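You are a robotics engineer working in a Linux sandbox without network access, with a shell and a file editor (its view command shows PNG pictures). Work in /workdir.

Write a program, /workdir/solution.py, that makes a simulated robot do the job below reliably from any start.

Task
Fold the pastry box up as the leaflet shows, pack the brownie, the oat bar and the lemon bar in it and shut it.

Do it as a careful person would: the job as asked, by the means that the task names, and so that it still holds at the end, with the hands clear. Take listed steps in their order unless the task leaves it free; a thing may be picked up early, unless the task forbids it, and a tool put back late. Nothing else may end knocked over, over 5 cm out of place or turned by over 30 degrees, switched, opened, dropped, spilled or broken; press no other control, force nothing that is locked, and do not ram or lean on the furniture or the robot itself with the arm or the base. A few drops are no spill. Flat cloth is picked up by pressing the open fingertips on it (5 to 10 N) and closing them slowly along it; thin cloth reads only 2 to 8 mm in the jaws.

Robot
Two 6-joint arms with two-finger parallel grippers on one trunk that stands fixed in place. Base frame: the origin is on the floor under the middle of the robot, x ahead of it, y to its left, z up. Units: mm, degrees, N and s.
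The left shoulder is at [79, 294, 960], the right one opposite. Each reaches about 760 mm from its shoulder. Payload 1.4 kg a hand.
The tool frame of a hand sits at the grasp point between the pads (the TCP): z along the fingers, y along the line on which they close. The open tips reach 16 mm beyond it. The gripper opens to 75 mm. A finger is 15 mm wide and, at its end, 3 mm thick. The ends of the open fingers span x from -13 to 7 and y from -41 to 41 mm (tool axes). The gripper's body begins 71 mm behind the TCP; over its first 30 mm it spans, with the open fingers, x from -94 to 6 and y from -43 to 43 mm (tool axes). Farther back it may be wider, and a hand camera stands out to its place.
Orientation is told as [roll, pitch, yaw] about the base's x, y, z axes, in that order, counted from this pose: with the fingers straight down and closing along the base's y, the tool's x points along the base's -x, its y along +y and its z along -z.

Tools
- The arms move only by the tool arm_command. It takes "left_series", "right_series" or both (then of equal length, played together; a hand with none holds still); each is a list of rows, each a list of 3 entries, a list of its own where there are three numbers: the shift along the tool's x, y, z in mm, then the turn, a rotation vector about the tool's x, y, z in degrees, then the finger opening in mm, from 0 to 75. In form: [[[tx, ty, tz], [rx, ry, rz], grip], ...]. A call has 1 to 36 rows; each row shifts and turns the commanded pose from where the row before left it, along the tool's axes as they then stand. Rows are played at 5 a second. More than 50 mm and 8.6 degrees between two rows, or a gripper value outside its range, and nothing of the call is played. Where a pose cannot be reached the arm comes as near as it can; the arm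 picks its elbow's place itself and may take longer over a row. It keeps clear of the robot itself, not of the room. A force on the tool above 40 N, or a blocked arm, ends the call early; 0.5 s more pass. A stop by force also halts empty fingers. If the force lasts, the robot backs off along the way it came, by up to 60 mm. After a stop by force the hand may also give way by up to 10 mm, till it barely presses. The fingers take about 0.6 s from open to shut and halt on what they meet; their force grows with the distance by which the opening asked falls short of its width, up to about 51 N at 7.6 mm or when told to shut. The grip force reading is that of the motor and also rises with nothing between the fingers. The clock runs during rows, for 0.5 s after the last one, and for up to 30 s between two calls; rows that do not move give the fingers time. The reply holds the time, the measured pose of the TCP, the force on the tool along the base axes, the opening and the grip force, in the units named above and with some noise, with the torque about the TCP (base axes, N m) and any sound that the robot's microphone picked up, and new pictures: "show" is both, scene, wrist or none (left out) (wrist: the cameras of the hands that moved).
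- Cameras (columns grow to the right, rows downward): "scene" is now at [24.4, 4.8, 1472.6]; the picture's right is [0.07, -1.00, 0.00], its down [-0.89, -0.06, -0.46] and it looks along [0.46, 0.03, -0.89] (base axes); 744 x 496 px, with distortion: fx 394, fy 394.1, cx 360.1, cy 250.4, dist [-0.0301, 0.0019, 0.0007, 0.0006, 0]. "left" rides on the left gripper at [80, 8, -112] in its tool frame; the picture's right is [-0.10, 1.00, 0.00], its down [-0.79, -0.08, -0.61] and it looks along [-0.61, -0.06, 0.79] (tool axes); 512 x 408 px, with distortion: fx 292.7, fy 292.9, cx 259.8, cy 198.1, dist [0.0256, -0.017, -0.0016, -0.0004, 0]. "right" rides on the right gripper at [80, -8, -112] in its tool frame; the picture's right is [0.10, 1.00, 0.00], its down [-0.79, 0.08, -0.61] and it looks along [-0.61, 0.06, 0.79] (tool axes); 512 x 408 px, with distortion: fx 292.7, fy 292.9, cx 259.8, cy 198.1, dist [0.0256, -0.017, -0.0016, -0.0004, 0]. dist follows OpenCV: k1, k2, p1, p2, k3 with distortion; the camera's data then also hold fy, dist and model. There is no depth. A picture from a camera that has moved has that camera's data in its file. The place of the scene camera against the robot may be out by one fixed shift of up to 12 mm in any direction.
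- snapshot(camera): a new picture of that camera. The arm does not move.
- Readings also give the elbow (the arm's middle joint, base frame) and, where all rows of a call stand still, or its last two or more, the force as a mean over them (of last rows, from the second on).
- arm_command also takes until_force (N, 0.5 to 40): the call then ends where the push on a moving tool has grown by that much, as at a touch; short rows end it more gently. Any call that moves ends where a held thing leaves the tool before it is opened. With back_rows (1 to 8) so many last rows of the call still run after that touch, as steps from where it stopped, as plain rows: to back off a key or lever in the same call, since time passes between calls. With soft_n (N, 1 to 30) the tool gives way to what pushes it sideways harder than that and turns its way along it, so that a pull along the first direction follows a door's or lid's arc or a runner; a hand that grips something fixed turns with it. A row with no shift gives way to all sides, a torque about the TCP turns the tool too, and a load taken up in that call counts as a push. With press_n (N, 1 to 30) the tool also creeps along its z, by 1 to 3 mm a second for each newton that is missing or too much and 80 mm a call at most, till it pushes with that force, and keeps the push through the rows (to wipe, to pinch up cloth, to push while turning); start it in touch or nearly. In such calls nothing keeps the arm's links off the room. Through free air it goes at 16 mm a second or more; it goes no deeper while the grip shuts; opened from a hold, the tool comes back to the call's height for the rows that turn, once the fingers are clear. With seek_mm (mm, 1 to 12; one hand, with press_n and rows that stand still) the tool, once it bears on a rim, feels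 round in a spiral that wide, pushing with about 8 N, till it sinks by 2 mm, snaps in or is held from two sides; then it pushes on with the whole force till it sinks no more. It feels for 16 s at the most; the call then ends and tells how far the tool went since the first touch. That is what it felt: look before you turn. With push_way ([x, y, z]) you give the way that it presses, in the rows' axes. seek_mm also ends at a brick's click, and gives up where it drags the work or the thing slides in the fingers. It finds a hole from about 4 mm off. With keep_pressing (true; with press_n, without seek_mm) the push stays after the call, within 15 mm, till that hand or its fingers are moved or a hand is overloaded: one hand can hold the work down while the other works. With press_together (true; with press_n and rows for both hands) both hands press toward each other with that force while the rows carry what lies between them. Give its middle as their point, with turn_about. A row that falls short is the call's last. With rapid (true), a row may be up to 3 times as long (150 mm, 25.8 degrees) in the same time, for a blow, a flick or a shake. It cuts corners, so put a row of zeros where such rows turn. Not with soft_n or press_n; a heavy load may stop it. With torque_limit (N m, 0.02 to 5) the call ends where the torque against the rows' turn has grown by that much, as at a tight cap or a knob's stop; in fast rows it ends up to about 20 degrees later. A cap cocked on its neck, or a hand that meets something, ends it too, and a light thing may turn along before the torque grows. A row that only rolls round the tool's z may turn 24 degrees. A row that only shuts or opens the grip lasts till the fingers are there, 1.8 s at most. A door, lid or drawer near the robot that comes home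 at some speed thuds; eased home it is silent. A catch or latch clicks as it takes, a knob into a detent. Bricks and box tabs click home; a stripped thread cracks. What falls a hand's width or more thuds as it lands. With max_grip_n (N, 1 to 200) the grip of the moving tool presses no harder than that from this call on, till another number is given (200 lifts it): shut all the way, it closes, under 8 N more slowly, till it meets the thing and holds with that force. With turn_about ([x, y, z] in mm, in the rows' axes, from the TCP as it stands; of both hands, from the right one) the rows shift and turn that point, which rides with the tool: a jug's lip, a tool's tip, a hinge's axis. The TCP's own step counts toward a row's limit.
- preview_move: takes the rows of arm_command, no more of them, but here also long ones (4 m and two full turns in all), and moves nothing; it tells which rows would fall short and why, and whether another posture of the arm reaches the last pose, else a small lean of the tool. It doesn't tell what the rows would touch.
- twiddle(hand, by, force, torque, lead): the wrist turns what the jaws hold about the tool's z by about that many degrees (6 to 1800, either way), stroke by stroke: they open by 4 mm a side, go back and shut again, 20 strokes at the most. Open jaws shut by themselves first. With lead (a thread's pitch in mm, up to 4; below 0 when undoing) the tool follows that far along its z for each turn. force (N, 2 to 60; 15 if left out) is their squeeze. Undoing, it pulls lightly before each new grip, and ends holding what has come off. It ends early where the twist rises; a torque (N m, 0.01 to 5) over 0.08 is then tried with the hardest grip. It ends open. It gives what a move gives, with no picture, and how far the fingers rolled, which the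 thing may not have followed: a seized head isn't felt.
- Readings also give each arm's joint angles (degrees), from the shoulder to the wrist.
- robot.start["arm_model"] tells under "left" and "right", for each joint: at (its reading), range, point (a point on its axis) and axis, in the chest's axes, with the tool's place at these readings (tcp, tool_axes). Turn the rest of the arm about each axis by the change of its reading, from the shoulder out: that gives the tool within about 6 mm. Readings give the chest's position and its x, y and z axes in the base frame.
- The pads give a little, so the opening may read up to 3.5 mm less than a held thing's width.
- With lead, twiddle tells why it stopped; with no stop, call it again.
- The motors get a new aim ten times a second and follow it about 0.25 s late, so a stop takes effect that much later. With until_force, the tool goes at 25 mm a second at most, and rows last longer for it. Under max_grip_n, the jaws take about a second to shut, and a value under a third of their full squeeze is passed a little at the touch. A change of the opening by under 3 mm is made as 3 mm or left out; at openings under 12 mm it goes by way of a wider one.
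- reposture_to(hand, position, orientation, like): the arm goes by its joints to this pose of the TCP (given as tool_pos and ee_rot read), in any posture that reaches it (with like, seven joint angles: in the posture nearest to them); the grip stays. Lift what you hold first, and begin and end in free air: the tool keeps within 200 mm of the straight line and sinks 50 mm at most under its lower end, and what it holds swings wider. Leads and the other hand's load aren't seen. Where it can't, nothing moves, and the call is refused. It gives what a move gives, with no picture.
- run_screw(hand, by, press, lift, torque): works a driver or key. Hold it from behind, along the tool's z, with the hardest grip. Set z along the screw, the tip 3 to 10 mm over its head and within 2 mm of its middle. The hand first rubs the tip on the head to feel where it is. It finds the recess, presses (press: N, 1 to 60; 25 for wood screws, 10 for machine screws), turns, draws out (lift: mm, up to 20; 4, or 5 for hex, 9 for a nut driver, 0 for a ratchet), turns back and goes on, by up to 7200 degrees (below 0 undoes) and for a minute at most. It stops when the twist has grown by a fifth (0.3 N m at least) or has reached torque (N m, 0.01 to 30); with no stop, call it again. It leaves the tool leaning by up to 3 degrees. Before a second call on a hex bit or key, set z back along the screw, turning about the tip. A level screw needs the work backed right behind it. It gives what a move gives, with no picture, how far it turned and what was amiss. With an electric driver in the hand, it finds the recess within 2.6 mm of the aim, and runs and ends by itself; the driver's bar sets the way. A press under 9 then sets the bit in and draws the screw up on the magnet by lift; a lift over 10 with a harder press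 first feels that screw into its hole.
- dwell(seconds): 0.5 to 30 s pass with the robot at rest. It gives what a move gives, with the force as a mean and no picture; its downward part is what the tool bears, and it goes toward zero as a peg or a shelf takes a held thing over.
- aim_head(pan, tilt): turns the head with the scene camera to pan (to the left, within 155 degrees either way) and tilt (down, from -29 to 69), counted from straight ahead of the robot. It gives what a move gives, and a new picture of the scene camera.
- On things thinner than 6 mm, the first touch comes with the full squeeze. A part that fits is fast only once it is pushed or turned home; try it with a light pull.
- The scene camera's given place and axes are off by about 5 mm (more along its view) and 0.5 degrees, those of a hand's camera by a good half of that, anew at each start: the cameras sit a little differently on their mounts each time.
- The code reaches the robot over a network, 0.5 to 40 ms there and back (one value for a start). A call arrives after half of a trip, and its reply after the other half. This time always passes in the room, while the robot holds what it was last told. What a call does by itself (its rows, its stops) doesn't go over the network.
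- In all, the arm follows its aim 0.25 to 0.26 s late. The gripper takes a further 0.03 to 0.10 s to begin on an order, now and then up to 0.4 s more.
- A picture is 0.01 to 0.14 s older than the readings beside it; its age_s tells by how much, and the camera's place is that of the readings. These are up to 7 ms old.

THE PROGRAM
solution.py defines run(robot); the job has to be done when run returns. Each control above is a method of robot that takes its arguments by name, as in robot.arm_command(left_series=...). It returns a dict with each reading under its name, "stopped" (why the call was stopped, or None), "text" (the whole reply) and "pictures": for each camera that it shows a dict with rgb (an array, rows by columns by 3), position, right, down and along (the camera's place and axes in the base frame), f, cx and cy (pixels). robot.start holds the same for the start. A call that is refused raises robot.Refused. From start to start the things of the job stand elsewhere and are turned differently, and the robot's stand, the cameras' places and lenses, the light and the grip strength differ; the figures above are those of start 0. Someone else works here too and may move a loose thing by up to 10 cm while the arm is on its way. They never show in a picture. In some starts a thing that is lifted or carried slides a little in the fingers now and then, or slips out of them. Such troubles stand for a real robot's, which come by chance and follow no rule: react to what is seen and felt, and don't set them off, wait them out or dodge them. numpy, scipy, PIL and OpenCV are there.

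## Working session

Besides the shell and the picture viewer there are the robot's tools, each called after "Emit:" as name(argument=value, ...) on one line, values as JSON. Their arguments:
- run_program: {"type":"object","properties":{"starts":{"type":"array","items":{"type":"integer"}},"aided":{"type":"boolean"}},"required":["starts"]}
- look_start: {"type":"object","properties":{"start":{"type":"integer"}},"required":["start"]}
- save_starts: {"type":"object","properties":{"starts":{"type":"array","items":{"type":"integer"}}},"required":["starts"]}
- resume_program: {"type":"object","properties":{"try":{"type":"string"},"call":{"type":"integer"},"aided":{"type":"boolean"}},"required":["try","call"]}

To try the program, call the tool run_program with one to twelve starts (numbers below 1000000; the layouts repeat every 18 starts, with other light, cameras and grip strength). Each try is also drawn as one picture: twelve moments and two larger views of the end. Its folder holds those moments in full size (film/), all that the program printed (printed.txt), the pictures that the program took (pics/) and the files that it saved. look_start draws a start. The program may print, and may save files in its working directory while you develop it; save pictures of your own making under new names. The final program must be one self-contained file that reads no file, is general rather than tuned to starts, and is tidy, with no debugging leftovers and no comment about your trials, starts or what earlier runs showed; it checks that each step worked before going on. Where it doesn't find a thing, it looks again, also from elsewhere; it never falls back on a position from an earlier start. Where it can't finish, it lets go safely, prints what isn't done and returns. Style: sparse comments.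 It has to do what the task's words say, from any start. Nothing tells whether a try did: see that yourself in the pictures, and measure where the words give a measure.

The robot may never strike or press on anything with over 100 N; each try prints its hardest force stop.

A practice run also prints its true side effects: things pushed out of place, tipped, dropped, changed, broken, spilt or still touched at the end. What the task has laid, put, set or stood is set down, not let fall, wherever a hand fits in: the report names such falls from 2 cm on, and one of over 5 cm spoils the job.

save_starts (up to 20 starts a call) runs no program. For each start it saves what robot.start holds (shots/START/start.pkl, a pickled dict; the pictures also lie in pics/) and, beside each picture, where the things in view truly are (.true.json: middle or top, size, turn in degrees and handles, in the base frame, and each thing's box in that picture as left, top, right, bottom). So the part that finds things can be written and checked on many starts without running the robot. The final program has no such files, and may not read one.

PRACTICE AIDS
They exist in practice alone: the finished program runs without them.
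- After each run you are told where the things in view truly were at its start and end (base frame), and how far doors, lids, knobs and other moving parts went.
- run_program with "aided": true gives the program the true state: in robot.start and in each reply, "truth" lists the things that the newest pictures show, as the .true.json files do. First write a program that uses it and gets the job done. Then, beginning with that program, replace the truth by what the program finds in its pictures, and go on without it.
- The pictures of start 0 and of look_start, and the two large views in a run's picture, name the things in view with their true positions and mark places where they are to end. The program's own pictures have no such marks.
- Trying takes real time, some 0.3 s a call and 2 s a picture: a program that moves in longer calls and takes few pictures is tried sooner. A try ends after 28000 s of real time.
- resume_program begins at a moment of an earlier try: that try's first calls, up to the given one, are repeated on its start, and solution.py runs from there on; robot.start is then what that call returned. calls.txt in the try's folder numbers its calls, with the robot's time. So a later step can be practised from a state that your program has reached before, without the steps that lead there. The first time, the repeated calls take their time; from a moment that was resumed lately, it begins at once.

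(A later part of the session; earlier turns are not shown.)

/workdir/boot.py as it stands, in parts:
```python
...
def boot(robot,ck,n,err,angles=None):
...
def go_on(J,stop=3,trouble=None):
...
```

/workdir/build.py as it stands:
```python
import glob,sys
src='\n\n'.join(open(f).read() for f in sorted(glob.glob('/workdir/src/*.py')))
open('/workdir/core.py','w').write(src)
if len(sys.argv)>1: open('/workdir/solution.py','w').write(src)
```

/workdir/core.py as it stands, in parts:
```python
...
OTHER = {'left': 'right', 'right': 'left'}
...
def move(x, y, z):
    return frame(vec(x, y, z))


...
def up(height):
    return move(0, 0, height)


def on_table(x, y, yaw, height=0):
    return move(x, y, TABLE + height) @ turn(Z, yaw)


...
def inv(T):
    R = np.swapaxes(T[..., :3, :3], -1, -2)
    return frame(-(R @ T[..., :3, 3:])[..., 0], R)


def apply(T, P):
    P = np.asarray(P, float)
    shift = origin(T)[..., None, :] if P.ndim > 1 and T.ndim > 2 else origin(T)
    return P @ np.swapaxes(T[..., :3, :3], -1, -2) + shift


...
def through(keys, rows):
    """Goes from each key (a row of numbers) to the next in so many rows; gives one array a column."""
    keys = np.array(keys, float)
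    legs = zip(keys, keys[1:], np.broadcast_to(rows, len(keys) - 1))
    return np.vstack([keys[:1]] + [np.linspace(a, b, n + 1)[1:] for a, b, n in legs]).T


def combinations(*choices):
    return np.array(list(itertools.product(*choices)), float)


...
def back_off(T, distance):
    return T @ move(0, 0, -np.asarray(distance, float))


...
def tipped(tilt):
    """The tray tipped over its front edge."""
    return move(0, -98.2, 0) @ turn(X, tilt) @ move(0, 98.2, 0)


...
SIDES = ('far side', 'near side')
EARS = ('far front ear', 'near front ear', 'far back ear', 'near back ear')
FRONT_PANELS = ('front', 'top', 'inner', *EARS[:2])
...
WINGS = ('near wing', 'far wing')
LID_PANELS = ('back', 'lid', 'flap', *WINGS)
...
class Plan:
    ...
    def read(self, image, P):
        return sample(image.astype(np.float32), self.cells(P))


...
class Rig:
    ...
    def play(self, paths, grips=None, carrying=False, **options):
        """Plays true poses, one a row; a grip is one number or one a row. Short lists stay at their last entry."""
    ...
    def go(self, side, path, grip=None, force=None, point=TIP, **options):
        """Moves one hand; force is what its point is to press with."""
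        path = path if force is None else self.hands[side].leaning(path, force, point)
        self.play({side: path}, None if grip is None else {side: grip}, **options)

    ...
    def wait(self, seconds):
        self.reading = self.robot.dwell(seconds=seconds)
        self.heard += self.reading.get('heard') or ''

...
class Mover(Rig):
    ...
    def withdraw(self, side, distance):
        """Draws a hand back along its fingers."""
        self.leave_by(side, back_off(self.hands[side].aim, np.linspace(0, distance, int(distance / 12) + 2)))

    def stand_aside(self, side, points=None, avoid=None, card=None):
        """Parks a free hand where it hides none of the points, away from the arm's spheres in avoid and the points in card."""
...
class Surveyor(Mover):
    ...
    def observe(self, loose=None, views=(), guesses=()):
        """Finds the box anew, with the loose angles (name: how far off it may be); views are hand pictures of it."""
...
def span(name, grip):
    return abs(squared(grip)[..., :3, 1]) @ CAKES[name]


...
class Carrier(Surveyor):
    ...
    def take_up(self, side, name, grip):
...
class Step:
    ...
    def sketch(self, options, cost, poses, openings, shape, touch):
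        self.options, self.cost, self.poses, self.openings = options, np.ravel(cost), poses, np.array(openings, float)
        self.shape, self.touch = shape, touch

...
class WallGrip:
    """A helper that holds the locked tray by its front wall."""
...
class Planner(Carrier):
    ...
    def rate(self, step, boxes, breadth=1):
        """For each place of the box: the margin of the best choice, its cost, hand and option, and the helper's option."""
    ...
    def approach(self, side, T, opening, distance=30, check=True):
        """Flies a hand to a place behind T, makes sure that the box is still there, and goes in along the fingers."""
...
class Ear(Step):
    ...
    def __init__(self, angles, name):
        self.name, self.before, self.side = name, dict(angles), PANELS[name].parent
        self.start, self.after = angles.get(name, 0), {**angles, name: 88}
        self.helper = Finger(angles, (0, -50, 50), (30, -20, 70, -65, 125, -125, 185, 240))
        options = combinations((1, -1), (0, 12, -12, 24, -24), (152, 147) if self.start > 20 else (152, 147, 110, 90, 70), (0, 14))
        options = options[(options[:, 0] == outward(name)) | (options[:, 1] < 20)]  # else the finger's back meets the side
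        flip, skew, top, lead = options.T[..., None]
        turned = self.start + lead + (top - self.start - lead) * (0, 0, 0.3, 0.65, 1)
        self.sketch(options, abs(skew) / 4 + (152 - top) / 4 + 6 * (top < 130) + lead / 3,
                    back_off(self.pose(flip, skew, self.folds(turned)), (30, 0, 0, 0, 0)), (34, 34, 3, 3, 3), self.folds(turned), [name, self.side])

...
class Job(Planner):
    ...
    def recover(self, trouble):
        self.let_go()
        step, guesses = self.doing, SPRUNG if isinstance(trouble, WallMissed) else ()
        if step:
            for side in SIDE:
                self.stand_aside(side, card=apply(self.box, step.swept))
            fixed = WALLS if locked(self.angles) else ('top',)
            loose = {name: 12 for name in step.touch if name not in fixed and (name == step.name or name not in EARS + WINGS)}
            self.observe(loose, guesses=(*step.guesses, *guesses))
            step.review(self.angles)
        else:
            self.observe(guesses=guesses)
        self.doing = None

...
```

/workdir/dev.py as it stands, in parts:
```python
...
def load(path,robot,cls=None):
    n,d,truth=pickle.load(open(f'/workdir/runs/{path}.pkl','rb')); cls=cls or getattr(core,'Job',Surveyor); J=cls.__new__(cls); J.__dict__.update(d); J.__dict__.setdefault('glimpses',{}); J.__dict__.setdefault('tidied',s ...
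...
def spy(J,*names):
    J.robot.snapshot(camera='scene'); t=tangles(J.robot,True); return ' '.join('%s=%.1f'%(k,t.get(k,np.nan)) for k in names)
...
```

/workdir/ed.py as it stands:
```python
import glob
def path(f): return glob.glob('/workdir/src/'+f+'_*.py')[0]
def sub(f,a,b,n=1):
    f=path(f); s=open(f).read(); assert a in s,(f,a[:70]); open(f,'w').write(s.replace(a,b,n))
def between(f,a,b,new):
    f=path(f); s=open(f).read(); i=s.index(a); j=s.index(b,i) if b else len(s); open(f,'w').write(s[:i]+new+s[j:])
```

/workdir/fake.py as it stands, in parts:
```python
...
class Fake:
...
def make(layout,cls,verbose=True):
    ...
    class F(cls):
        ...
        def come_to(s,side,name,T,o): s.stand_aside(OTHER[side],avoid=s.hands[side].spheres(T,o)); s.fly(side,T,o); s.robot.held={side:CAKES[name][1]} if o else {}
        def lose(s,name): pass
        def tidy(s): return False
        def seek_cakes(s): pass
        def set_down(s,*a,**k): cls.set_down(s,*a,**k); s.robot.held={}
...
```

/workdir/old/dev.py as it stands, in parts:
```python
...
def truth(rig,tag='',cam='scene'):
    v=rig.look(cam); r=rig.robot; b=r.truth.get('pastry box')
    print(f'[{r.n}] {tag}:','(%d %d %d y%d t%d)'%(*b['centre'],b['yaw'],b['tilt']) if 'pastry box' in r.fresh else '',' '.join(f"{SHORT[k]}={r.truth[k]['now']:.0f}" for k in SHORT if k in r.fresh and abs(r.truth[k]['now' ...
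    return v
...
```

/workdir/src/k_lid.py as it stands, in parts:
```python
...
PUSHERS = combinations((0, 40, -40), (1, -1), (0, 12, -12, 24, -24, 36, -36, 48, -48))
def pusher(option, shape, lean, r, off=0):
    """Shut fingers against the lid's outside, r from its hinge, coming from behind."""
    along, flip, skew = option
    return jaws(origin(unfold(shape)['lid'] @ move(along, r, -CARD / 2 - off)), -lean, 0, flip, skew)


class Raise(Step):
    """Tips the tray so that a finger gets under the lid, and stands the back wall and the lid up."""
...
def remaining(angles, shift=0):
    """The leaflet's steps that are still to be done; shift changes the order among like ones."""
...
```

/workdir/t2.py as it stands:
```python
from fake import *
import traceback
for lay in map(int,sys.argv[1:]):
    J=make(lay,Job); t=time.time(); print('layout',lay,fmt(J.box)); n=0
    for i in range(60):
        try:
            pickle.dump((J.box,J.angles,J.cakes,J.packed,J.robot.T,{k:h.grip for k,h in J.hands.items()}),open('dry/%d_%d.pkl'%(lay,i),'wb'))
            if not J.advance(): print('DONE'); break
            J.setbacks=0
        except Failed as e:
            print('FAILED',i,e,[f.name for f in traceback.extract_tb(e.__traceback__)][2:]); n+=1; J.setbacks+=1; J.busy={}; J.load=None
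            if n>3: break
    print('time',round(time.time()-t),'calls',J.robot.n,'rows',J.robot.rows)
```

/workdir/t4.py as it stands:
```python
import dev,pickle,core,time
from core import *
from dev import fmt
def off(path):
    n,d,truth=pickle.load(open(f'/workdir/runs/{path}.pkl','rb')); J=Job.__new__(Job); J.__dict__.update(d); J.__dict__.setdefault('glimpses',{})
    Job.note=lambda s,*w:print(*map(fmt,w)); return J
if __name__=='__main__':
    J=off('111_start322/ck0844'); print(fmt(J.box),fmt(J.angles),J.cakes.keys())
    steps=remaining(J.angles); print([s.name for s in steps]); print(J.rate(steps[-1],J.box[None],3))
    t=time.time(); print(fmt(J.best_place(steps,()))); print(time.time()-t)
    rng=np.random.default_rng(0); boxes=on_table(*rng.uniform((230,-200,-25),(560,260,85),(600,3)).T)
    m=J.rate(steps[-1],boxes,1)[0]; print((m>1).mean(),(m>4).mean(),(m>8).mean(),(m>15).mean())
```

```bash
cd /workdir; tail -n +4 runs/132_start1015/full.txt | sed "s/array//g; s/[()']//g; s/ back ear/E/g; s/ side/S/g; s/  */ /g" | cut -c1-260; ls runs/132_start1015/pics | grep png | tr '\n' ' '
```

```text
[524] observe 394.1 -105.7 0 y13.2 433/473 err [3.1 3.3 0.2]
[524] Raise back wall left [-40. -1. 0.] 25.0
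[529] wall 8.7
 [535] 0 back=nan lid=-1.5 flap=0.0 nearE=nan farE=85.8 nearS=89.0 farS=89.0 front=89.6 [-1. -0. -1.] {pastry box: [ 1., -30., 68.], lid: [ 0., 153., 229.], lid flap: [ 1., 241., 302.], rightE: [ 63., 20., 154.]} [-41. 261. 264.]
 [537] 5 back=nan lid=0.8 flap=0.0 nearE=nan farE=85.8 nearS=89.0 farS=89.0 front=89.6 [-0. -1. 0.] {pastry box: [ 1., -21., 59.], lid: [ 2., 172., 208.], lid flap: [ 2., 261., 279.], rightE: [ 63., 39., 139.]} [-39. 260. 273.]
 [539] 10 back=nan lid=8.4 flap=0.0 nearE=nan farE=85.8 nearS=89.0 farS=89.0 front=90.0 [-0. -0. 1.] {pastry box: [ -0., -11., 45.], lid: [ 1., 184., 186.], lid flap: [ 1., 266., 267.], rightE: [ 63., 61., 113.]} [-40. 263. 260.]
 [543] 15 back=nan lid=13.4 flap=0.0 nearE=80.7 farE=85.8 nearS=89.0 farS=89.0 front=90.4 [ 0. 1. -0.] {pastry box: [-0., -4., 30.], lid: [ 1., 188., 166.], lid flap: [ 2., 259., 256.], leftE: [-63., 82., 87.], rightE: [63., 79., 86.]} [-40. 255. 248.]
 [545] 20 back=nan lid=33.1 flap=0.2 nearE=81.1 farE=85.8 nearS=88.9 farS=89.0 front=90.4 [-0. 1. 0.] {pastry box: [-1., 0., 15.], lid: [ 1., 184., 138.], lid flap: [ 2., 235., 240.], leftE: [-63., 94., 56.], rightE: [63., 90., 55.]} [-40. 235. 234.]
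 [549] 25 back=nan lid=53.8 flap=0.7 nearE=nan farE=85.8 nearS=88.9 farS=89.0 front=90.3 [-2. 0. 0.] {pastry box: [-0., 1., 4.], lid: [ 0., 165., 120.], lid flap: [ 0., 187., 232.], rightE: [62., 95., 34.]} [-41. 192. 237.]
 [551] 30 back=nan lid=72.9 flap=1.2 nearE=nan farE=85.8 nearS=88.9 farS=89.0 front=90.0 [-2. 1. 0.] {pastry box: [-1., 0., 3.], lid: [ -1., 136., 119.], lid flap: [ -0., 120., 232.], rightE: [62., 95., 33.]} [-42. 120. 254.]
 [553] 35 back=3.4 lid=19.7 flap=nan nearE=81.6 farE=85.8 nearS=88.9 farS=89.0 front=89.6 [-4. 2. -1.] {pastry box: [-1., 0., 2.], lid: [ -0., 236., 41.], leftE: [-64., 98., 30.], rightE: [62., 96., 30.]} [-40. 46. 248.]
 [555] 40 back=3.4 lid=19.7 flap=nan nearE=81.6 farE=85.8 nearS=88.9 farS=89.0 front=89.6 [-2. 1. -0.] {pastry box: [-1., 0., 2.], lid: [ -0., 236., 41.], leftE: [-64., 98., 30.], rightE: [62., 96., 30.]} [-39. 18. 240.]
[565] observe 393.6 -105.9 0 y14.2 588/696 back 37>12 3 lid 8>11 20 err [3.6 3.1 1.2]
[565] TROUBLE the back wall did not stay
[566] observe 393.1 -105.6 0 y13.4 447/493 back 12>5 3 lid 11>17 20 flap 0>6 1 err [3.1 3.4 0.4]
[566] place 2 8 11.1 3 482.5 -140.7 0 y-16.9
[566] drag right 32 32 482.5 -140.7 0 y-16.9
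[569] aim [-0.2 2.9] 83 [-0.8 1.1] 66
[571] wall 8.7
[577] observe 482.7 -141.5 0 y-16.7 475/486 err [ 3.7 2.5 -0.7]
 off: {top: 90/80, inner: 90/99}
[577] Ear nearE left [ -1. -24. 152. 0.] 10.0
[581] follow 0.2 0.0 411 415
[586] clamped 2.1
[588] turned 2.1
[598] observe 483.0 -141.5 0 y-16.7 576/641 nearE 89>89 90 err [ 4. 2.5 -0.7]
 off: {top: 90/80, inner: 90/99}
[598] Raise back wall left [ 0. -1. -36.] 25.0
[601] aim [-0.1 2.7] 86 [-0.8 0.8] 70
[603] wall 8.6
 [608] 0 back=nan lid=24.6 flap=1.2 nearE=89.6 farE=85.8 nearS=89.4 farS=89.0 front=89.7 [ 2. 1. -1.] {pastry box: [ 1., -33., 68.], lid: [ 2., 97., 265.], lid flap: [ 2., 129., 376.], leftE: [-61., 15., 153.], rightE: [ 65., 16., 155.]} [ 1. 261. 263.]
 [610] 5 back=nan lid=24.6 flap=1.2 nearE=89.6 farE=85.8 nearS=89.4 farS=89.0 front=89.7 [-0. -0. 2.] {pastry box: [ 2., -25., 59.], lid: [ 1., 130., 237.], lid flap: [ 1., 175., 342.], leftE: [-61., 34., 137.], rightE: [ 64., 35., 138.]} [ 0. 260. 274.]
 [612] 10 back=nan lid=24.6 flap=1.2 nearE=89.6 farE=85.8 nearS=89.4 farS=89.0 front=89.7 [ 0. -1. 1.] {pastry box: [ 1., -16., 44.], lid: [ 1., 170., 191.], lid flap: [ 1., 234., 286.], leftE: [-61., 57., 110.], rightE: [ 63., 59., 111.]} [ 0. 263. 263.]
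 [616] 15 back=nan lid=32.2 flap=1.2 nearE=89.6 farE=85.8 nearS=89.4 farS=89.0 front=89.7 [1. 1. 1.] {pastry box: [ 1., -9., 28.], lid: [ 1., 187., 151.], lid flap: [ 1., 252., 245.], leftE: [-61., 73., 79.], rightE: [64., 75., 80.]} [ 1. 257. 248.]
 [618] 20 back=nan lid=48.1 flap=1.2 nearE=89.6 farE=85.8 nearS=89.4 farS=89.0 front=89.7 [1. 1. 0.] {pastry box: [ 1., -5., 11.], lid: [ 2., 181., 121.], lid flap: [ 1., 228., 225.], leftE: [-62., 86., 48.], rightE: [64., 87., 48.]} [ 1. 235. 234.]
 [622] 25 back=nan lid=62.5 flap=1.2 nearE=89.6 farE=85.8 nearS=89.4 farS=89.0 front=89.8 [-2. 1. -0.] {pastry box: [ 1., -4., 2.], lid: [ 1., 163., 107.], lid flap: [ 1., 186., 219.], leftE: [-62., 89., 29.], rightE: [64., 91., 30.]} [ 1. 192. 235.]
 [624] 30 back=1.6 lid=21.4 flap=nan nearE=89.6 farE=85.8 nearS=89.4 farS=89.0 front=89.8 [ 3. -0. -1.] {pastry box: [ 1., -4., 2.], lid: [ 1., 232., 39.], leftE: [-62., 89., 29.], rightE: [64., 91., 30.]} [ 0. 118. 254.]
 [626] 35 back=3.1 lid=21.4 flap=nan nearE=89.6 farE=85.8 nearS=89.4 farS=89.0 front=89.8 [-2. 2. 0.] {pastry box: [ 1., -4., 2.], lid: [ 1., 231., 42.], leftE: [-62., 90., 29.], rightE: [64., 91., 30.]} [ 0. 46. 250.]
 [628] 40 back=3.1 lid=21.4 flap=nan nearE=89.6 farE=85.8 nearS=89.4 farS=89.0 front=89.8 [-4. 2. -2.] {pastry box: [ 1., -4., 2.], lid: [ 1., 231., 42.], leftE: [-62., 90., 29.], rightE: [64., 92., 30.]} [ -1. 17. 240.]
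[637] observe 482.8 -145.7 0 y-16.7 535/576 back 37>4 3 lid 17>19 21 err [3.8 3.3 0.3]
[637] TROUBLE the back wall did not stay
GAVE UP enough
final {front: 90, top: 78, inner: 101, back: 3, lid: 21, flap: 1, nearS: 89, near front ear: 90, nearE: 90, near wing: 1, farS: 89, far front ear: 90, farE: 86, far wing: 0}
573_scene.png 574_scene.png 575_left.png 576_right.png 577_scene.png 580_scene.png 582_scene.png 583_right.png 591_scene.png 593_scene.png 595_scene.png 597_left.png 598_right.png 599_scene.png 601_scene.png 603_left.png 604_right.png 605_scene.png 607_scene.png 609_scene.png 611_scene.png 615_left.png 621_scene.png 622_scene.png 624_scene.png 625_right.png 633_scene.png 637_scene.png 639_scene.png 640_left.png 648_left.png 654_scene.png 656_scene.png 657_right.png 664_scene.png 666_scene.png 668_scene.png 670_left.png 671_right.png 672_scene.png 674_scene.png 676_left.png 677_right.png 678_scene.png 680_scene.png 682_scene.png 684_scene.png 688_left.png 693_scene.png 694_scene.png 
```

```bash
cd /workdir && cat > e1.py <<'E'
from ed import *
between('k',"class Raise(Step):","class Wing(Step):",'''class Raise(Step):
    """Tips the tray so that a finger gets under the lid, and stands the back wall and the lid up."""
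    name, guesses = 'back wall', ({'back': 0, 'lid': 0}, {'back': 3, 'lid': 21})
    # Tilt, then the back wall and the lid as the finger would have them, and its lean.
    STIFF = np.array([(45, -22, -14, 66), (45, -8, -4, 66), (20, 22, 6, 66), (0, 52, 13, 63), (0, 90, 24, 55), (0, 28, 5, 60)])
    LIMP = np.array([(45, -14, 10, 66), (45, -5, 22, 66), (20, 22, 34, 66), (0, 52, 38, 66), (0, 90, 44, 55), (0, 34, 22, 72)])

    def __init__(self, angles):
        self.keys, self.r, rest = self.STIFF, 152 if angles.get('flap', 0) > 25 else 200, 8
        if self.limp(angles):
            self.keys, self.r, rest, angles = self.LIMP, 45, 24, {**angles, 'back': 6, 'lid': 28}
        self.after = {**angles, 'back': 37, 'lid': max(angles.get('lid', 0), rest)}
        self.tipped = {**angles, 'tilt': 45, 'back': angles.get('back', 0) - 9, 'lid': angles.get('lid', 0) - 5}
        tilt, back, lid, lean = np.insert(self.keys, 2, self.keys[1:3].mean(0), 0)[[0, 0, 2, 3, 4, 5, 6]].T
        poses = back_off(pusher(PUSHERS.T[..., None], {'tilt': tilt, 'back': back, 'lid': lid}, lean, self.r), (30, 0, 0, 0, 0, 0, 12))
        shape = {**angles, 'tilt': tilt, 'back': np.r_[[self.tipped['back']] * 2, back[2:6], 37],
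                 'lid': np.r_[[self.tipped['lid']] * 2, lid[2:6], rest]}
        self.helper = WallGrip(shape)
        self.sketch(PUSHERS, abs(PUSHERS[:, 0]) / 20 + abs(PUSHERS[:, 2]) / 6, poses, [0] * 7, shape, LID_PANELS)

    @staticmethod
    def limp(angles):
        """Whether the lid has given way because the back wall wedged under an ear; it then has to be pushed next to its crease."""
        return angles.get('flap', 0) < 25 and 16 - angles.get('lid', 0) < angles.get('back', 0) < 20

    def do(self, job, side, *option):
        other = OTHER[side]
        grip = inv(job.box) @ job.hands[other].aim

        def pose(tilt, back, lid, lean):
            return job.box @ pusher(option, {'tilt': tilt, 'back': back, 'lid': lid}, lean, self.r)

        job.stand_aside(side, card=apply(job.box, self.swept))
        job.go(other, job.box @ tipped(np.linspace(0, 45, 18)) @ grip)
        job.angles = self.tipped
        job.approach(side, pose(*self.keys[0]), 0, check=False)
        keys = through(self.keys[:5], (5, 12, 10, 14))
        job.play({side: pose(*keys), other: job.box @ tipped(keys[0]) @ grip})
        job.angles = self.after
        job.wait(8)
        job.go(side, pose(*through(self.keys[[4, 3, 5]], 8)))
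        job.withdraw(side, 12)
        return {'back': 6, 'lid': 4}

    def review(self, angles):
        if self.limp(angles):
            angles.update(dict.fromkeys(EARS[2:], 79))
        return angles['back'] >= 20


''')
E
python3 e1.py; python3 build.py; grep -c "class Wing" src/k_lid.py; grep -n "class Wing" -B3 -A2 src/k_lid.py; python3 - <<'E'
from t4 import *
J=off('123_start1015/ck0505')
s=Raise({**J.angles,'back':5,'lid':17}); print(s.r)
for b in (J.box,on_table(483,-141,-17),on_table(504,-125,-15),on_table(464,-124,25)): 
    r=J.rate(s,b[None],3); print(r,s.options[r[3][0]])
for st in remaining({**J.angles,'back':40,'lid':26}): print(st.name,J.rate(st,J.box[None],3)[0])
E
```

```text
1
59-        return angles['back'] >= 20
60-
61-
62:class Wing(Step):
63-    """Takes a wing of the raised lid by its faces, from the lid's end, and turns it in."""
64-
45
[array([15.2]), array([4.8]), array(['left'], dtype='<U5'), array([9]), array([11])] [ 0. -1.  0.]
[array([-9.5]), array([6.5]), array(['left'], dtype='<U5'), array([13]), array([1])] [  0.  -1. -24.]
[array([-9.]), array([6.5]), array(['left'], dtype='<U5'), array([13]), array([1])] [  0.  -1. -24.]
[array([-1.7]), array([8.]), array(['right'], dtype='<U5'), array([17]), array([0])] [  0.  -1. -48.]
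near wing [22.9]
far wing [24.9]
flap [24.9]
back wall [25.]
lid [22.9]
```

```bash
cd /workdir && cat > solution.py <<'E'
import sys; sys.path.insert(0,'/workdir')
from boot import *
NAMES=('back','lid','flap','near wing','far wing')
def run(robot):
    J=boot(robot,'123_start1015/ck0505',517,(3.5,3.3),{'near wing':0,'far wing':0,'flap':0,'back':0,'lid':0})
    n,d,_=pickle.load(open('/workdir/runs/123_start1015/ck0505.pkl','rb'))
    J.cakes,J.packed=d['cakes'],{}
    J.cakes['lemon bar']=on_table(619,-382,30)
    J.angles=d['angles']
    J.observe()
    wait=Rig.wait
    def w(s,t):
        wait(s,t)
        if t>=8:
            txt=spy(s,*NAMES); r=s.robot
            print('   held',txt,{k:apply(inv(move(-3.5,-3.3,0)@s.box),np.array(r.truth[k]['centre'])).round() for k in ('lid','lid flap') if k in r.fresh})
    Rig.wait=w
    def review(s,angles):
        if s.limp(angles): angles['near back ear']=79
        return angles['back']>=20
    Raise.review=review
    go_on(J,2)
E
```

```text
(no output)
```

Emit:
resume_program(try="122_start1015", call=517, aided=true)

```text
start 1015: the program ran to its end; ended at 1512 s after 109 calls; force stops 0; side effects: none; picture: runs/133_start1015/film.png
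truly, at the start (base frame, mm): pastry box middle [448.0, -140.0, 741.0], turned -19.0 degrees; brownie middle [516.0, -426.0, 752.0], turned 151.0 degrees; pastry box inside top [448.0, -138.0, 743.0], turned -19.0 degrees; oat bar middle [296.0, -421.0, 751.0], turned 109.0 degrees; lemon bar middle [653.0, -423.0, 750.0], turned 103.0 degrees; pastry box left side middle [335.0, -101.0, 741.0], turned to 0.0 degrees (shut 90.0, open 0.0); pastry box left back ear middle [374.0, 15.0, 741.0], turned to 0.0 degrees (shut 90.0, open 0.0); pastry box left front ear middle [296.0, -218.0, 741.0], turned to -0.0 degrees (shut 90.0, open 0.0); pastry box inner wall middle [388.0, -315.0, 741.0], turned to -0.0 degrees (shut 90.0, open 0.0); pastry box back wall middle [487.0, -22.0, 741.0], turned to -0.0 degrees (shut 90.0, open 0.0); pastry box wall top middle [398.0, -287.0, 741.0], turned to -0.0 degrees (shut 90.0, open 0.0); pastry box left lid wing middle [424.0, 129.0, 741.0], turned to 0.0 degrees (shut 90.0, open 0.0); pastry box front wall middle [408.0, -257.0, 741.0], turned to -0.0 degrees (shut 90.0, open 0.0); pastry box lid middle [526.0, 91.0, 741.0], turned to 0.0 degrees (shut 90.0, open 0.0); pastry box right front ear middle [521.0, -294.0, 741.0], turned to -0.0 degrees (shut 90.0, open 0.0); pastry box right side middle [560.0, -178.0, 741.0], turned to 0.0 degrees (shut 90.0, open 0.0)
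truly, at the end (base frame, mm): pastry box middle [446.0, -143.0, 741.0], turned -16.0 degrees; brownie middle [516.0, -426.0, 752.0], turned 151.0 degrees; pastry box inside top [446.0, -142.0, 743.0], turned -16.0 degrees; oat bar middle [296.0, -421.0, 751.0], turned 109.0 degrees; lemon bar middle [616.0, -385.0, 750.0], turned 30.0 degrees; pastry box wall top middle [421.0, -233.0, 797.0], turned to 87.2 degrees (shut 90.0, open 0.0); pastry box left lid wing middle [389.0, 57.0, 839.0], turned to 0.2 degrees (shut 90.0, open 0.0); pastry box front wall middle [420.0, -237.0, 769.0], turned to 89.5 degrees (shut 90.0, open 0.0); pastry box left side middle [357.0, -119.0, 769.0], turned to 89.7 degrees (shut 90.0, open 0.0); pastry box lid flap middle [502.0, 58.0, 945.0], turned to 1.2 degrees (shut 90.0, open 0.0); pastry box lid middle [493.0, 27.0, 835.0], turned to 67.5 degrees (shut 90.0, open 0.0); pastry box right side middle [533.0, -168.0, 769.0], turned to 91.4 degrees (shut 90.0, open 0.0); pastry box left back ear middle [411.0, -36.0, 769.0], turned to 89.1 degrees (shut 90.0, open 0.0); pastry box right back ear middle [531.0, -68.0, 768.0], turned to 86.6 degrees (shut 90.0, open 0.0); pastry box back wall middle [479.0, -24.0, 744.0], turned to 6.1 degrees (shut 90.0, open 0.0); pastry box right lid wing middle [598.0, -1.0, 839.0], turned to -0.0 degrees (shut 90.0, open 0.0)
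truly, parts that move: pastry box left side turns from 90 (shut) to 0 (open) degrees: 0 at the start, 0 to 89.7 on the way, 89.7 at the end; pastry box left back ear turns from 90 (shut) to 0 (open) degrees: 0 at the start, 0 to 151.6 on the way, 89.1 at the end; pastry box left front ear turns from 90 (shut) to 0 (open) degrees: -0 at the start, -0 to 89.6 on the way, 89.6 at the end; pastry box inner wall turns from 90 (shut) to 0 (open) degrees: -0 at the start, -0 to 101.4 on the way, 92 at the end; pastry box back wall turns from 90 (shut) to 0 (open) degrees: -0 at the start, -2.8 to 20.4 on the way, 6.1 at the end; pastry box wall top turns from 90 (shut) to 0 (open) degrees: -0 at the start, -0 to 91.3 on the way, 87.2 at the end; pastry box left lid wing turns from 90 (shut) to 0 (open) degrees: 0 at the start, 0 to 0.7 on the way, 0.2 at the end; pastry box front wall turns from 90 (shut) to 0 (open) degrees: -0 at the start, -0 to 90.4 on the way, 89.5 at the end
```

```bash
cd /workdir; tail -n +4 runs/133_start1015/full.txt | sed "s/array//g; s/[']//g; s/ back ear/E/g; s/ side/S/g; s/  */ /g" | grep -v -E "\] (wall|aim|follow|gripped|lowered)" | cut -c1-200
```

```text
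[524] observe (394.1 -105.7 0 y13.2) 433/473 err [3.1 3.3 0.2]
[524] Raise back wall left [-40. -1. 0.] 25.0
 held back=2.5 lid=20.6 flap=nan near wing=0.7 far wing=nan {lid: ([ -1., 238., 40.])}
[546] observe (393.2 -104.6 0 y13.9) 588/698 back 37>4 (2) lid 8>21 (21) err [3.2 3.4 0.9]
[546] TROUBLE the back wall did not stay
[547] observe (393.1 -105.0 0 y13.7) 448/490 back 4>10 (2) lid 21>11 (21) flap 0>14 (1) err [3.1 3. 0.7]
 off: {lid: 11/21, flap: 14/1}
[547] place 1 8 11.1 5 (482.5 -140.7 0 y-16.9)
[547] drag right 33 33 (482.5 -140.7 0 y-16.9)
[558] observe (480.3 -137.5 0 y-16.4) 477/486 err [ 3.3 2.5 -0.4]
 off: {top: 90/80, inner: 90/100, lid: 11/22, flap: 14/1}
[558] Ear nearE left [ -1. -24. 152. 0.] 9.9
[567] clamped 2.1
 held back=3.3 lid=21.5 flap=nan near wing=0.7 far wing=0.1 {lid: ([ -0., 235., 43.])}
[570] turned 2.1
[580] observe (480.7 -137.5 0 y-16.3) 568/640 nearE 89>89 (89) err [ 3.7 2.5 -0.3]
 off: {top: 90/80, inner: 90/100, lid: 11/22, flap: 14/1}
[580] place 1 7 6.4 0 (451.4 -150.9 0 y-17.4)
[580] drag right 8 8 (451.4 -150.9 0 y-17.4)
[591] observe (453.9 -146.8 0 y-18.0) 460/469 err [3.9 2.2 0. ]
 off: {top: 90/78, inner: 90/101, lid: 11/22, flap: 14/1}
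[591] Seat front wall right [ 0. 90. 0.] 25.0
[596] seated 5.0 20.1
[601] observe (454.0 -147.0 0 y-17.8) 606/625 err [4. 3. 0.2]
 off: {lid: 11/22, flap: 14/1}
[601] Raise back wall left [ 0. -1. -12.] 6.2
 held back=19.7 lid=125.7 flap=1.2 near wing=0.2 far wing=-0.0 {lid: ([-10., 82., 81.]), lid flap: ([ -7., -16., 141.])}
[625] observe (449.2 -140.6 0 y-15.8) 304/516 back 37>1 (6) lid 28>21 (68) err [3.2 2.4 0.2]
[625] TROUBLE the back wall did not stay
GAVE UP enough
final {front: 90, top: 87, inner: 92, back: 6, lid: 68, flap: 1, nearS: 90, near front ear: 90, nearE: 89, near wing: 0, farS: 91, far front ear: 90, farE: 87, far wing: 0}
```

```bash
cd /workdir && for i in $(seq 0 17); do echo -n "$i:$(grep -c slide dry/$i.txt)s$(grep -c drag dry/$i.txt)d$(grep -c carry dry/$i.txt)c$(grep -c FAILED dry/$i.txt)F "; done; echo; cat > e1.py <<'E'
from ed import *
sub('k',"LIMP = np.array([(45, -14, 10, 66), (45, -5, 22, 66), (20, 22, 34, 66), (0, 52, 38, 66), (0, 90, 44, 55), (0, 34, 22, 72)])",
"LIMP = np.array([(45, -18, 20, 70), (45, -5, 24, 70), (34, 24, 27, 66), (22, 56, 30, 66), (10, 90, 33, 60), (24, 32, 24, 66)])")
sub('k',"self.LIMP, 45, 24,","self.LIMP, 6, 24,")
between('k',"        job.stand_aside(side, card=apply(job.box, self.swept))\n        job.go(other, job.box @ tipped(np.linspace(0, 45, 18)) @ grip)","        return {'back': 6, 'lid': 4}",
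'''        def lead(keys):
            job.play({side: pose(*keys), other: job.box @ tipped(keys[0]) @ grip})

        def tip(start, end):
            job.stand_aside(side, card=apply(job.box, self.swept))
            job.go(other, job.box @ tipped(np.linspace(start, end, 18)) @ grip)

        tip(0, 45)
        job.angles = self.tipped
        job.approach(side, pose(*self.keys[0]), 0, check=False)
        lead(through(self.keys[:5], (5, 12, 10, 14)))
        job.angles = {**self.after, 'tilt': self.keys[-1, 0]}
        job.wait(8)
        lead(through(self.keys[[4, 3, 5]], 8))
        job.withdraw(side, 12)
        if job.angles['tilt']:
            tip(job.angles['tilt'], 0)
        job.angles = self.after
''')
sub('j',"""        options = combinations((1, -1), (0, 12, -12, 24, -24), (152, 147) if self.start > 20 else (152, 147, 110, 90, 70), (0, 14))
""","""        tops = 152, 150 if 'back' in name else 147  # the back wall wedges under an ear that sticks out
        options = combinations((1, -1), (0, 12, -12, 24, -24), tops if self.start > 20 else (*tops, 110, 90, 70), (0, 14))
""")
E
python3 e1.py; python3 build.py; sed -n '/^class Raise/,/^class Wing/p' src/k_lid.py | tail -40; python3 - <<'E'
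from t4 import *
J=off('123_start1015/ck0505')
s=Raise({**J.angles,'back':5,'lid':17}); print(s.r)
for b in (J.box,on_table(483,-141,-17),on_table(504,-125,-15),on_table(464,-124,25)): 
    r=J.rate(s,b[None],3); print(r,s.options[r[3][0]])
E
python3 - <<'E'
s=open('/workdir/fake.py').read()
s=s.replace("        def lose(s,name): pass\n","        def lose(s,name): pass\n        def take_up(s,side,name,grip): s.robot.held={side:span(name,grip)}; cls.take_up(s,side,name,grip)\n")
open('/workdir/fake.py','w').write(s)
E
sed -n '/def stand_aside/,/^$/p;/def withdraw/,/^$/p;/def play/,/^$/p' src/f_rig.py
(nice ./dry.sh > dry/sum.txt 2>&1 &)
```

```text
0:7s2d8c0F 1:2s1d4c0F 2:4s4d7c0F 3:4s2d7c0F 4:0s0d8c4F 5:4s2d9c0F 6:5s2d9c0F 7:3s0d4c0F 8:3s6d8c0F 9:4s1d7c0F 10:3s2d6c0F 11:7s2d4c4F 12:3s2d6c0F 13:5s2d8c0F 14:3s3d6c0F 15:3s1d3c0F 16:5s2d5c0F 17:3s6d8c0F 

    @staticmethod
    def limp(angles):
        """Whether the lid has given way because the back wall wedged under an ear; it then has to be pushed next to its crease."""
        return angles.get('flap', 0) < 25 and 16 - angles.get('lid', 0) < angles.get('back', 0) < 20

    def do(self, job, side, *option):
        other = OTHER[side]
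        grip = inv(job.box) @ job.hands[other].aim

        def pose(tilt, back, lid, lean):
            return job.box @ pusher(option, {'tilt': tilt, 'back': back, 'lid': lid}, lean, self.r)

        def lead(keys):
            job.play({side: pose(*keys), other: job.box @ tipped(keys[0]) @ grip})

        def tip(start, end):
            job.stand_aside(side, card=apply(job.box, self.swept))
            job.go(other, job.box @ tipped(np.linspace(start, end, 18)) @ grip)

        tip(0, 45)
        job.angles = self.tipped
        job.approach(side, pose(*self.keys[0]), 0, check=False)
        lead(through(self.keys[:5], (5, 12, 10, 14)))
        job.angles = {**self.after, 'tilt': self.keys[-1, 0]}
        job.wait(8)
        lead(through(self.keys[[4, 3, 5]], 8))
        job.withdraw(side, 12)
        if job.angles['tilt']:
            tip(job.angles['tilt'], 0)
        job.angles = self.after
        return {'back': 6, 'lid': 4}

    def review(self, angles):
        if self.limp(angles):
            angles.update(dict.fromkeys(EARS[2:], 79))
        return angles['back'] >= 20


class Wing(Step):
6
[array([25.]), array([0.]), array(['left'], dtype='<U5'), array([9]), array([0])] [ 0. -1.  0.]
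[array([25.]), array([2.]), array(['left'], dtype='<U5'), array([11]), array([0])] [  0.  -1. -12.]
[array([25.]), array([4.]), array(['left'], dtype='<U5'), array([13]), array([0])] [  0.  -1. -24.]
[array([25.]), array([2.5]), array(['left'], dtype='<U5'), array([0]), array([2])] [0. 1. 0.]
    def play(self, paths, grips=None, carrying=False, **options):
        """Plays true poses, one a row; a grip is one number or one a row. Short lists stay at their last entry."""
        paths = {side: join(path) for side, path in paths.items()}
        grips = {side: np.atleast_1d((grips or {}).get(side, hand.grip)).clip(0, 75) for side, hand in self.hands.items()}
        count = max(len(a) for a in (*paths.values(), *grips.values()))

    def play_some(self, sides, commands, grips, first, options):
        """Sends one call's worth of rows from first on, and tells with which row to go on."""
        series, source = {side: [] for side in sides}, []
        last = {side: self.hands[side].command for side in sides}
        for i in range(first, len(commands[sides[0]])):
            parts = max(steps_between(last[side], commands[side][i], 49, 8.5) for side in sides)
            if source and len(source) + parts > 36:
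                break
            for side in sides:
                way = blend(last[side], commands[side][i], np.arange(parts + 1) / parts)
                series[side] += [[list(d[:3]), list(d[3:]), float(grips[side][i])] for d in twist(inv(way[:-1]) @ way[1:])]
                last[side] = commands[side][i]
            source += [i] * parts
        self.reading = self.robot.arm_command(**{side + '_series': series[side] for side in sides}, **options)
        self.heard += self.reading.get('heard') or ''
        row = re.search(r'row (\d+)', self.reading['stopped'] or '')
        i = source[min(int(row[1]), len(source)) - 1] if row else source[-1]
        for side in sides:
            self.hands[side].command, self.hands[side].grip = commands[side][i], float(grips[side][i])
        return i + 1

    def withdraw(self, side, distance):
        """Draws a hand back along its fingers."""
        self.leave_by(side, back_off(self.hands[side].aim, np.linspace(0, distance, int(distance / 12) + 2)))

    def stand_aside(self, side, points=None, avoid=None, card=None):
        """Parks a free hand where it hides none of the points, away from the arm's spheres in avoid and the points in card."""
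        hand = self.hands[side]
        bearing, radius, height, pitch = combinations(np.arange(-80, 71, 10), (150, 210, 280), (190, 250, 330), (0, 25)).T
        tips = shoulder_of(side) * (1, 1, 0) + vec(radius * cosd(bearing), radius * sind(bearing), TABLE + height)
        T = join(hand.aim, tip_at(tips, bearing, pitch))
        S = hand.spheres(T, 30)
        cost = 3 * np.maximum(ROOMY + 5 - self.free_margin(side, T, 30), 0) + norm(S - S[0]).mean(1) / 40
        cost[0] -= 8
        if avoid is not None:
            cost += 2 * np.maximum(ARMS_APART + 45 - arm_gap(S[:, None], avoid.reshape(-1, len(RADII), 3)).min(1), 0)
        if card is not None:
            cost += 2 * np.maximum(40 - (norm(S[:, :, None] - card[::3]).min(-1) - RADII).min(-1), 0)
        if points is not None:
            cost += [100 * hidden_by(centres, origin(self.eye), points).mean() for centres in S]
        if cost.argmin():
            self.fly(side, T[cost.argmin()], 0)
```

```bash
cd /workdir && cat > e1.py <<'E'
from ed import *
sub('l',"name not in EARS + WINGS)}","name not in (*EARS, *WINGS, 'flap'))}")
E
python3 e1.py; python3 build.py
```

```text
(no output)
```

Emit:
resume_program(try="122_start1015", call=517, aided=true)

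```text
start 1015: the program ran to its end; ended at 1742 s after 210 calls; force stops 0; side effects: bake box lid is still touched; picture: runs/134_start1015/film.png
truly, at the start (base frame, mm): pastry box middle [448.0, -140.0, 741.0], turned -19.0 degrees; brownie middle [516.0, -426.0, 752.0], turned 151.0 degrees; pastry box inside top [448.0, -138.0, 743.0], turned -19.0 degrees; oat bar middle [296.0, -421.0, 751.0], turned 109.0 degrees; lemon bar middle [653.0, -423.0, 750.0], turned 103.0 degrees; pastry box left side middle [335.0, -101.0, 741.0], turned to 0.0 degrees (shut 90.0, open 0.0); pastry box left back ear middle [374.0, 15.0, 741.0], turned to 0.0 degrees (shut 90.0, open 0.0); pastry box left front ear middle [296.0, -218.0, 741.0], turned to -0.0 degrees (shut 90.0, open 0.0); pastry box inner wall middle [388.0, -315.0, 741.0], turned to -0.0 degrees (shut 90.0, open 0.0); pastry box back wall middle [487.0, -22.0, 741.0], turned to -0.0 degrees (shut 90.0, open 0.0); pastry box wall top middle [398.0, -287.0, 741.0], turned to -0.0 degrees (shut 90.0, open 0.0); pastry box left lid wing middle [424.0, 129.0, 741.0], turned to 0.0 degrees (shut 90.0, open 0.0); pastry box front wall middle [408.0, -257.0, 741.0], turned to -0.0 degrees (shut 90.0, open 0.0); pastry box lid middle [526.0, 91.0, 741.0], turned to 0.0 degrees (shut 90.0, open 0.0); pastry box right front ear middle [521.0, -294.0, 741.0], turned to -0.0 degrees (shut 90.0, open 0.0); pastry box right side middle [560.0, -178.0, 741.0], turned to 0.0 degrees (shut 90.0, open 0.0)
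truly, at the end (base frame, mm): pastry box middle [434.0, -139.0, 742.0], turned 17.0 degrees; brownie middle [516.0, -426.0, 752.0], turned 151.0 degrees; pastry box inside top [434.0, -138.0, 743.0], turned 17.0 degrees; oat bar middle [296.0, -421.0, 751.0], turned 109.0 degrees; lemon bar middle [616.0, -385.0, 750.0], turned 30.0 degrees; pastry box lid flap middle [351.0, 138.0, 884.0], turned to 76.9 degrees (shut 90.0, open 0.0); pastry box lid middle [370.0, 75.0, 810.0], turned to 19.0 degrees (shut 90.0, open 0.0); pastry box right lid wing middle [456.0, 91.0, 830.0], turned to 90.9 degrees (shut 90.0, open 0.0); pastry box left lid wing middle [290.0, 41.0, 830.0], turned to 90.5 degrees (shut 90.0, open 0.0); pastry box wall top middle [461.0, -229.0, 797.0], turned to 85.3 degrees (shut 90.0, open 0.0); pastry box left side middle [346.0, -166.0, 769.0], turned to 89.2 degrees (shut 90.0, open 0.0); pastry box back wall middle [399.0, -21.0, 749.0], turned to 16.4 degrees (shut 90.0, open 0.0); pastry box inner wall middle [460.0, -225.0, 770.0], turned to 93.9 degrees (shut 90.0, open 0.0); pastry box front wall middle [462.0, -232.0, 769.0], turned to 89.5 degrees (shut 90.0, open 0.0); pastry box right back ear middle [467.0, -31.0, 769.0], turned to 87.1 degrees (shut 90.0, open 0.0); pastry box left back ear middle [348.0, -68.0, 769.0], turned to 90.5 degrees (shut 90.0, open 0.0)
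truly, parts that move: pastry box left side turns from 90 (shut) to 0 (open) degrees: 0 at the start, 0 to 89.2 on the way, 89.2 at the end; pastry box left back ear turns from 90 (shut) to 0 (open) degrees: 0 at the start, 0 to 151.6 on the way, 90.5 at the end; pastry box left front ear turns from 90 (shut) to 0 (open) degrees: -0 at the start, -0 to 89.6 on the way, 89.6 at the end; pastry box inner wall turns from 90 (shut) to 0 (open) degrees: -0 at the start, -0 to 101.9 on the way, 93.9 at the end; pastry box back wall turns from 90 (shut) to 0 (open) degrees: -0 at the start, -2.8 to 75 on the way, 16.4 at the end; pastry box wall top turns from 90 (shut) to 0 (open) degrees: -0 at the start, -0 to 90.3 on the way, 85.3 at the end; pastry box left lid wing turns from 90 (shut) to 0 (open) degrees: 0 at the start, 0 to 152.6 on the way, 90.5 at the end; pastry box front wall turns from 90 (shut) to 0 (open) degrees: -0 at the start, -0 to 90.4 on the way, 89.5 at the end
```

```bash
cd /workdir; tail -n +4 runs/134_start1015/full.txt | sed "s/array//g; s/[']//g; s/ back ear/E/g; s/ side/S/g; s/  */ /g" | grep -v -E "\] (wall|aim|follow|gripped|lowered)" | cut -c1-200; cat dry/sum.txt
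```

```text
[524] observe (394.1 -105.7 0 y13.2) 433/473 err [3.1 3.3 0.2]
[524] Raise back wall left [-40. -1. 0.] 25.0
 held back=2.6 lid=20.1 flap=nan near wing=0.7 far wing=nan {lid: ([ -2., 234., 39.])}
[546] observe (393.8 -108.0 0 y13.9) 584/698 back 37>3 (3) lid 8>21 (20) err [ 3.8 3. -0.1]
[546] TROUBLE the back wall did not stay
[547] observe (393.6 -108.1 0 y13.6) 447/491 back 3>2 (3) lid 21>21 (20) err [ 3.6 2.9 -0.4]
[547] place 2 8 11.1 3 (482.5 -140.7 0 y-16.9)
[547] drag right 32 32 (482.5 -140.7 0 y-16.9)
[558] observe (480.5 -137.3 0 y-16.7) 476/486 err [ 3.5 2.7 -0.7]
 off: {top: 90/80, inner: 90/100}
[558] Ear nearE left [ -1. -24. 152. 0.] 10.2
[567] clamped 2.1
 held back=3.2 lid=21.2 flap=nan near wing=0.7 far wing=0.1 {lid: ([ 1., 237., 42.])}
[570] turned 2.1
[580] observe (481.1 -136.3 0 y-17.4) 563/647 nearE 89>89 (89) err [ 3.1 2.7 -0.4]
 off: {top: 90/80, inner: 90/100}
[580] Raise back wall left [ 0. -1. -12.] 25.0
 held back=75.0 lid=43.7 flap=nan near wing=0.7 far wing=0.1 {lid: ([ 1., 37., 156.])}
[602] observe (482.0 -138.4 0 y-17.3) 614/696 back 37>35 (34) lid 28>31 (32) err [ 3. 3.6 -0.3]
 off: {top: 90/77, inner: 90/102}
[602] Seat front wall right [ 0. 90. 0.] 25.0
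[607] seated 4.6 22.4
[612] observe (481.8 -138.3 0 y-17.3) 591/662 back 35>34 (34) lid 31>32 (32) err [ 3.8 3.7 -0.3]
[612] place 5 5 24.5 16 (434.8 -126.1 0 y18.2)
[612] drag right 32 32 (434.8 -126.1 0 y18.2)
[623] observe (435.9 -130.3 0 y17.3) 485/493 back 34>32 (31) lid 32>29 (30) err [2.9 3.7 0.3]
[623] Wing near wing left [ 0. 0. 160.] 25.0
[633] clamped 2.1
 held back=29.0 lid=30.1 flap=-19.3 near wing=152.6 far wing=0.1 {lid: ([ 2., 191., 107.]), lid flap: ([ 3., 255., 200.])}
[636] turned 2.5
[648] observe (437.6 -131.5 0 y17.4) 714/790 back 32>30 (30) lid 29>30 (30) near wing 89>91 (91) err [3.6 2.5 0.4]
[648] Wing far wing left [ 0. 0. 160.] 21.9
[658] clamped 2.1
 held back=nan lid=32.4 flap=-22.1 near wing=90.6 far wing=153.7 {lid: ([ 2., 194., 104.]), lid flap: ([ 2., 260., 196.])}
[661] turned 2.5
[671] observe (437.9 -130.1 0 y17.1) 835/926 back 30>30 (28) lid 30>28 (32) far wing 89>84 (91) err [3.9 3.9 0.1]
 off: {flap: 0/-10}
[671] Seat front wall right [ 0. 90. 0.] 25.0
[676] seated 5.8 23.4
[681] observe (437.2 -130.2 0 y16.9) 687/714 back 30>29 (28) lid 28>29 (32) err [ 3.2 3.8 -0.1]
 off: {flap: 0/-10}
[681] Flap flap left [ 0. -1. -12. 0.] 25.0
[691] clamped 2.1
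 held back=-0.0 lid=-0.0 flap=133.9 near wing=90.6 far wing=91.3 {lid: ([ -1., 241., 1.]), lid flap: ([ -1., 316., 18.])}
[694] turned 2.1
[705] observe (437.9 -131.5 0 y16.8) 606/655 back 5>-3 (0) flap 77>78 (77) err [ 3.9 3.5 -0.2]
[705] Raise back wall left [ 0. -1. 0.] 25.0
 held back=59.8 lid=60.1 flap=76.9 near wing=90.5 far wing=90.9 {lid: ([ -1., 73., 129.]), lid flap: ([ -1., 5., 201.])}
[726] observe (437.4 -136.1 0 y16.9) 580/655 back 37>18 (16) lid 8>17 (19) err [ 3.4 2.9 -0.1]
[726] TROUBLE the back wall did not stay
GAVE UP enough
final {front: 90, top: 85, inner: 94, back: 16, lid: 19, flap: 77, nearS: 89, near front ear: 90, nearE: 90, near wing: 90, farS: 89, far front ear: 90, farE: 87, far wing: 91}
```

```bash
cd /workdir && cat > e1.py <<'E'
from ed import *
sub('k',"""        if self.limp(angles):
            self.keys, self.r, rest, angles = self.LIMP, 6, 24, {**angles, 'back': 6, 'lid': 28}
""","""        if angles.get('lid', 0) > 14:  # its crease has given way, so the finger has to push right next to that
            self.keys, self.r, rest = self.LIMP, 6, 28
""")
between('k',"    @staticmethod\n    def limp(angles):","    def do(self, job, side, *option):\n        other = OTHER[side]\n        grip =","")
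sub('k',"        if self.limp(angles):\n","        if angles['back'] < 20 and angles['lid'] > 14 and angles.get('flap', 0) < 25:  # the back wall has wedged under an ear\n")
sub('k',"(10, 90, 33, 60)","(10, 97, 33, 60)")
E
python3 e1.py; python3 build.py; sed -n '/^class Raise/,/^class Wing/p' src/k_lid.py;  python3 - <<'E'
from t4 import *
J=off('123_start1015/ck0505')
for a in ({'back':3,'lid':21},{'back':18,'lid':17,'flap':77,'near wing':90,'far wing':90}):
  s=Raise({**J.angles,**a}); print(s.r)
  for b in (J.box,on_table(483,-141,-17),on_table(437,-136,17)): 
    r=J.rate(s,b[None],3); print(r[0],s.options[r[3][0]])
E
for i in $(seq 0 17); do echo -n "$i:$(grep -c slide dry/$i.txt)s$(grep -c drag dry/$i.txt)d$(grep -c carry dry/$i.txt)c$(grep -c FAILED dry/$i.txt)F "; done; echo; cat dry/sum.txt; pgrep -f t2.py -a
```

```text
class Raise(Step):
    """Tips the tray so that a finger gets under the lid, and stands the back wall and the lid up."""
    name, guesses = 'back wall', ({'back': 0, 'lid': 0}, {'back': 3, 'lid': 21})
    # Tilt, then the back wall and the lid as the finger would have them, and its lean.
    STIFF = np.array([(45, -22, -14, 66), (45, -8, -4, 66), (20, 22, 6, 66), (0, 52, 13, 63), (0, 90, 24, 55), (0, 28, 5, 60)])
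    LIMP = np.array([(45, -18, 20, 70), (45, -5, 24, 70), (34, 24, 27, 66), (22, 56, 30, 66), (10, 97, 33, 60), (24, 32, 24, 66)])

    def __init__(self, angles):
        self.keys, self.r, rest = self.STIFF, 152 if angles.get('flap', 0) > 25 else 200, 8
        if angles.get('lid', 0) > 14:  # its crease has given way, so the finger has to push right next to that
            self.keys, self.r, rest = self.LIMP, 6, 28
        self.after = {**angles, 'back': 37, 'lid': max(angles.get('lid', 0), rest)}
        self.tipped = {**angles, 'tilt': 45, 'back': angles.get('back', 0) - 9, 'lid': angles.get('lid', 0) - 5}
        tilt, back, lid, lean = np.insert(self.keys, 2, self.keys[1:3].mean(0), 0)[[0, 0, 2, 3, 4, 5, 6]].T
        poses = back_off(pusher(PUSHERS.T[..., None], {'tilt': tilt, 'back': back, 'lid': lid}, lean, self.r), (30, 0, 0, 0, 0, 0, 12))
        shape = {**angles, 'tilt': tilt, 'back': np.r_[[self.tipped['back']] * 2, back[2:6], 37],
                 'lid': np.r_[[self.tipped['lid']] * 2, lid[2:6], rest]}
        self.helper = WallGrip(shape)
        self.sketch(PUSHERS, abs(PUSHERS[:, 0]) / 20 + abs(PUSHERS[:, 2]) / 6, poses, [0] * 7, shape, LID_PANELS)

    def do(self, job, side, *option):
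        other = OTHER[side]
        grip = inv(job.box) @ job.hands[other].aim

        def pose(tilt, back, lid, lean):
            return job.box @ pusher(option, {'tilt': tilt, 'back': back, 'lid': lid}, lean, self.r)

        def lead(keys):
            job.play({side: pose(*keys), other: job.box @ tipped(keys[0]) @ grip})

        def tip(start, end):
            job.stand_aside(side, card=apply(job.box, self.swept))
            job.go(other, job.box @ tipped(np.linspace(start, end, 18)) @ grip)

        tip(0, 45)
        job.angles = self.tipped
        job.approach(side, pose(*self.keys[0]), 0, check=False)
        lead(through(self.keys[:5], (5, 12, 10, 14)))
        job.angles = {**self.after, 'tilt': self.keys[-1, 0]}
        job.wait(8)
        lead(through(self.keys[[4, 3, 5]], 8))
        job.withdraw(side, 12)
        if job.angles['tilt']:
            tip(job.angles['tilt'], 0)
        job.angles = self.after
        return {'back': 6, 'lid': 4}

    def review(self, angles):
        if angles['back'] < 20 and angles['lid'] > 14 and angles.get('flap', 0) < 25:  # the back wall has wedged under an ear
            angles.update(dict.fromkeys(EARS[2:], 79))
        return angles['back'] >= 20


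class Wing(Step):
6
[13.5] [ 0. -1.  0.]
[8.] [  0.  -1. -12.]
[13.5] [0. 1. 0.]
6
[-11.3] [ 0. -1.  0.]
[-11.3] [  0.  -1. -12.]
[-11.3] [0. 1. 0.]
0:4s1d8c0F 1:2s1d4c0F 2:5s4d7c0F 3:5s1d7c0F 4:6s1d8c0F 5:3s2d8c0F 6:5s2d9c0F 7:3s0d4c0F 8:3s3d6c0F 9:4s1d7c0F 10:3s2d6c0F 11:11s1d8c2F 12:2s1d7c0F 13:3s0d5c0F 14:0s0d0c0F 15:3s1d3c0F 16:5s2d5c0F 17:3s6d8c0F 
6466 xargs -P2 -I{} sh -c python3 t2.py {} > dry/{}.txt 2>&1
6529 sh -c python3 t2.py 13 > dry/13.txt 2>&1
6677 sh -c python3 t2.py 14 > dry/14.txt 2>&1
```

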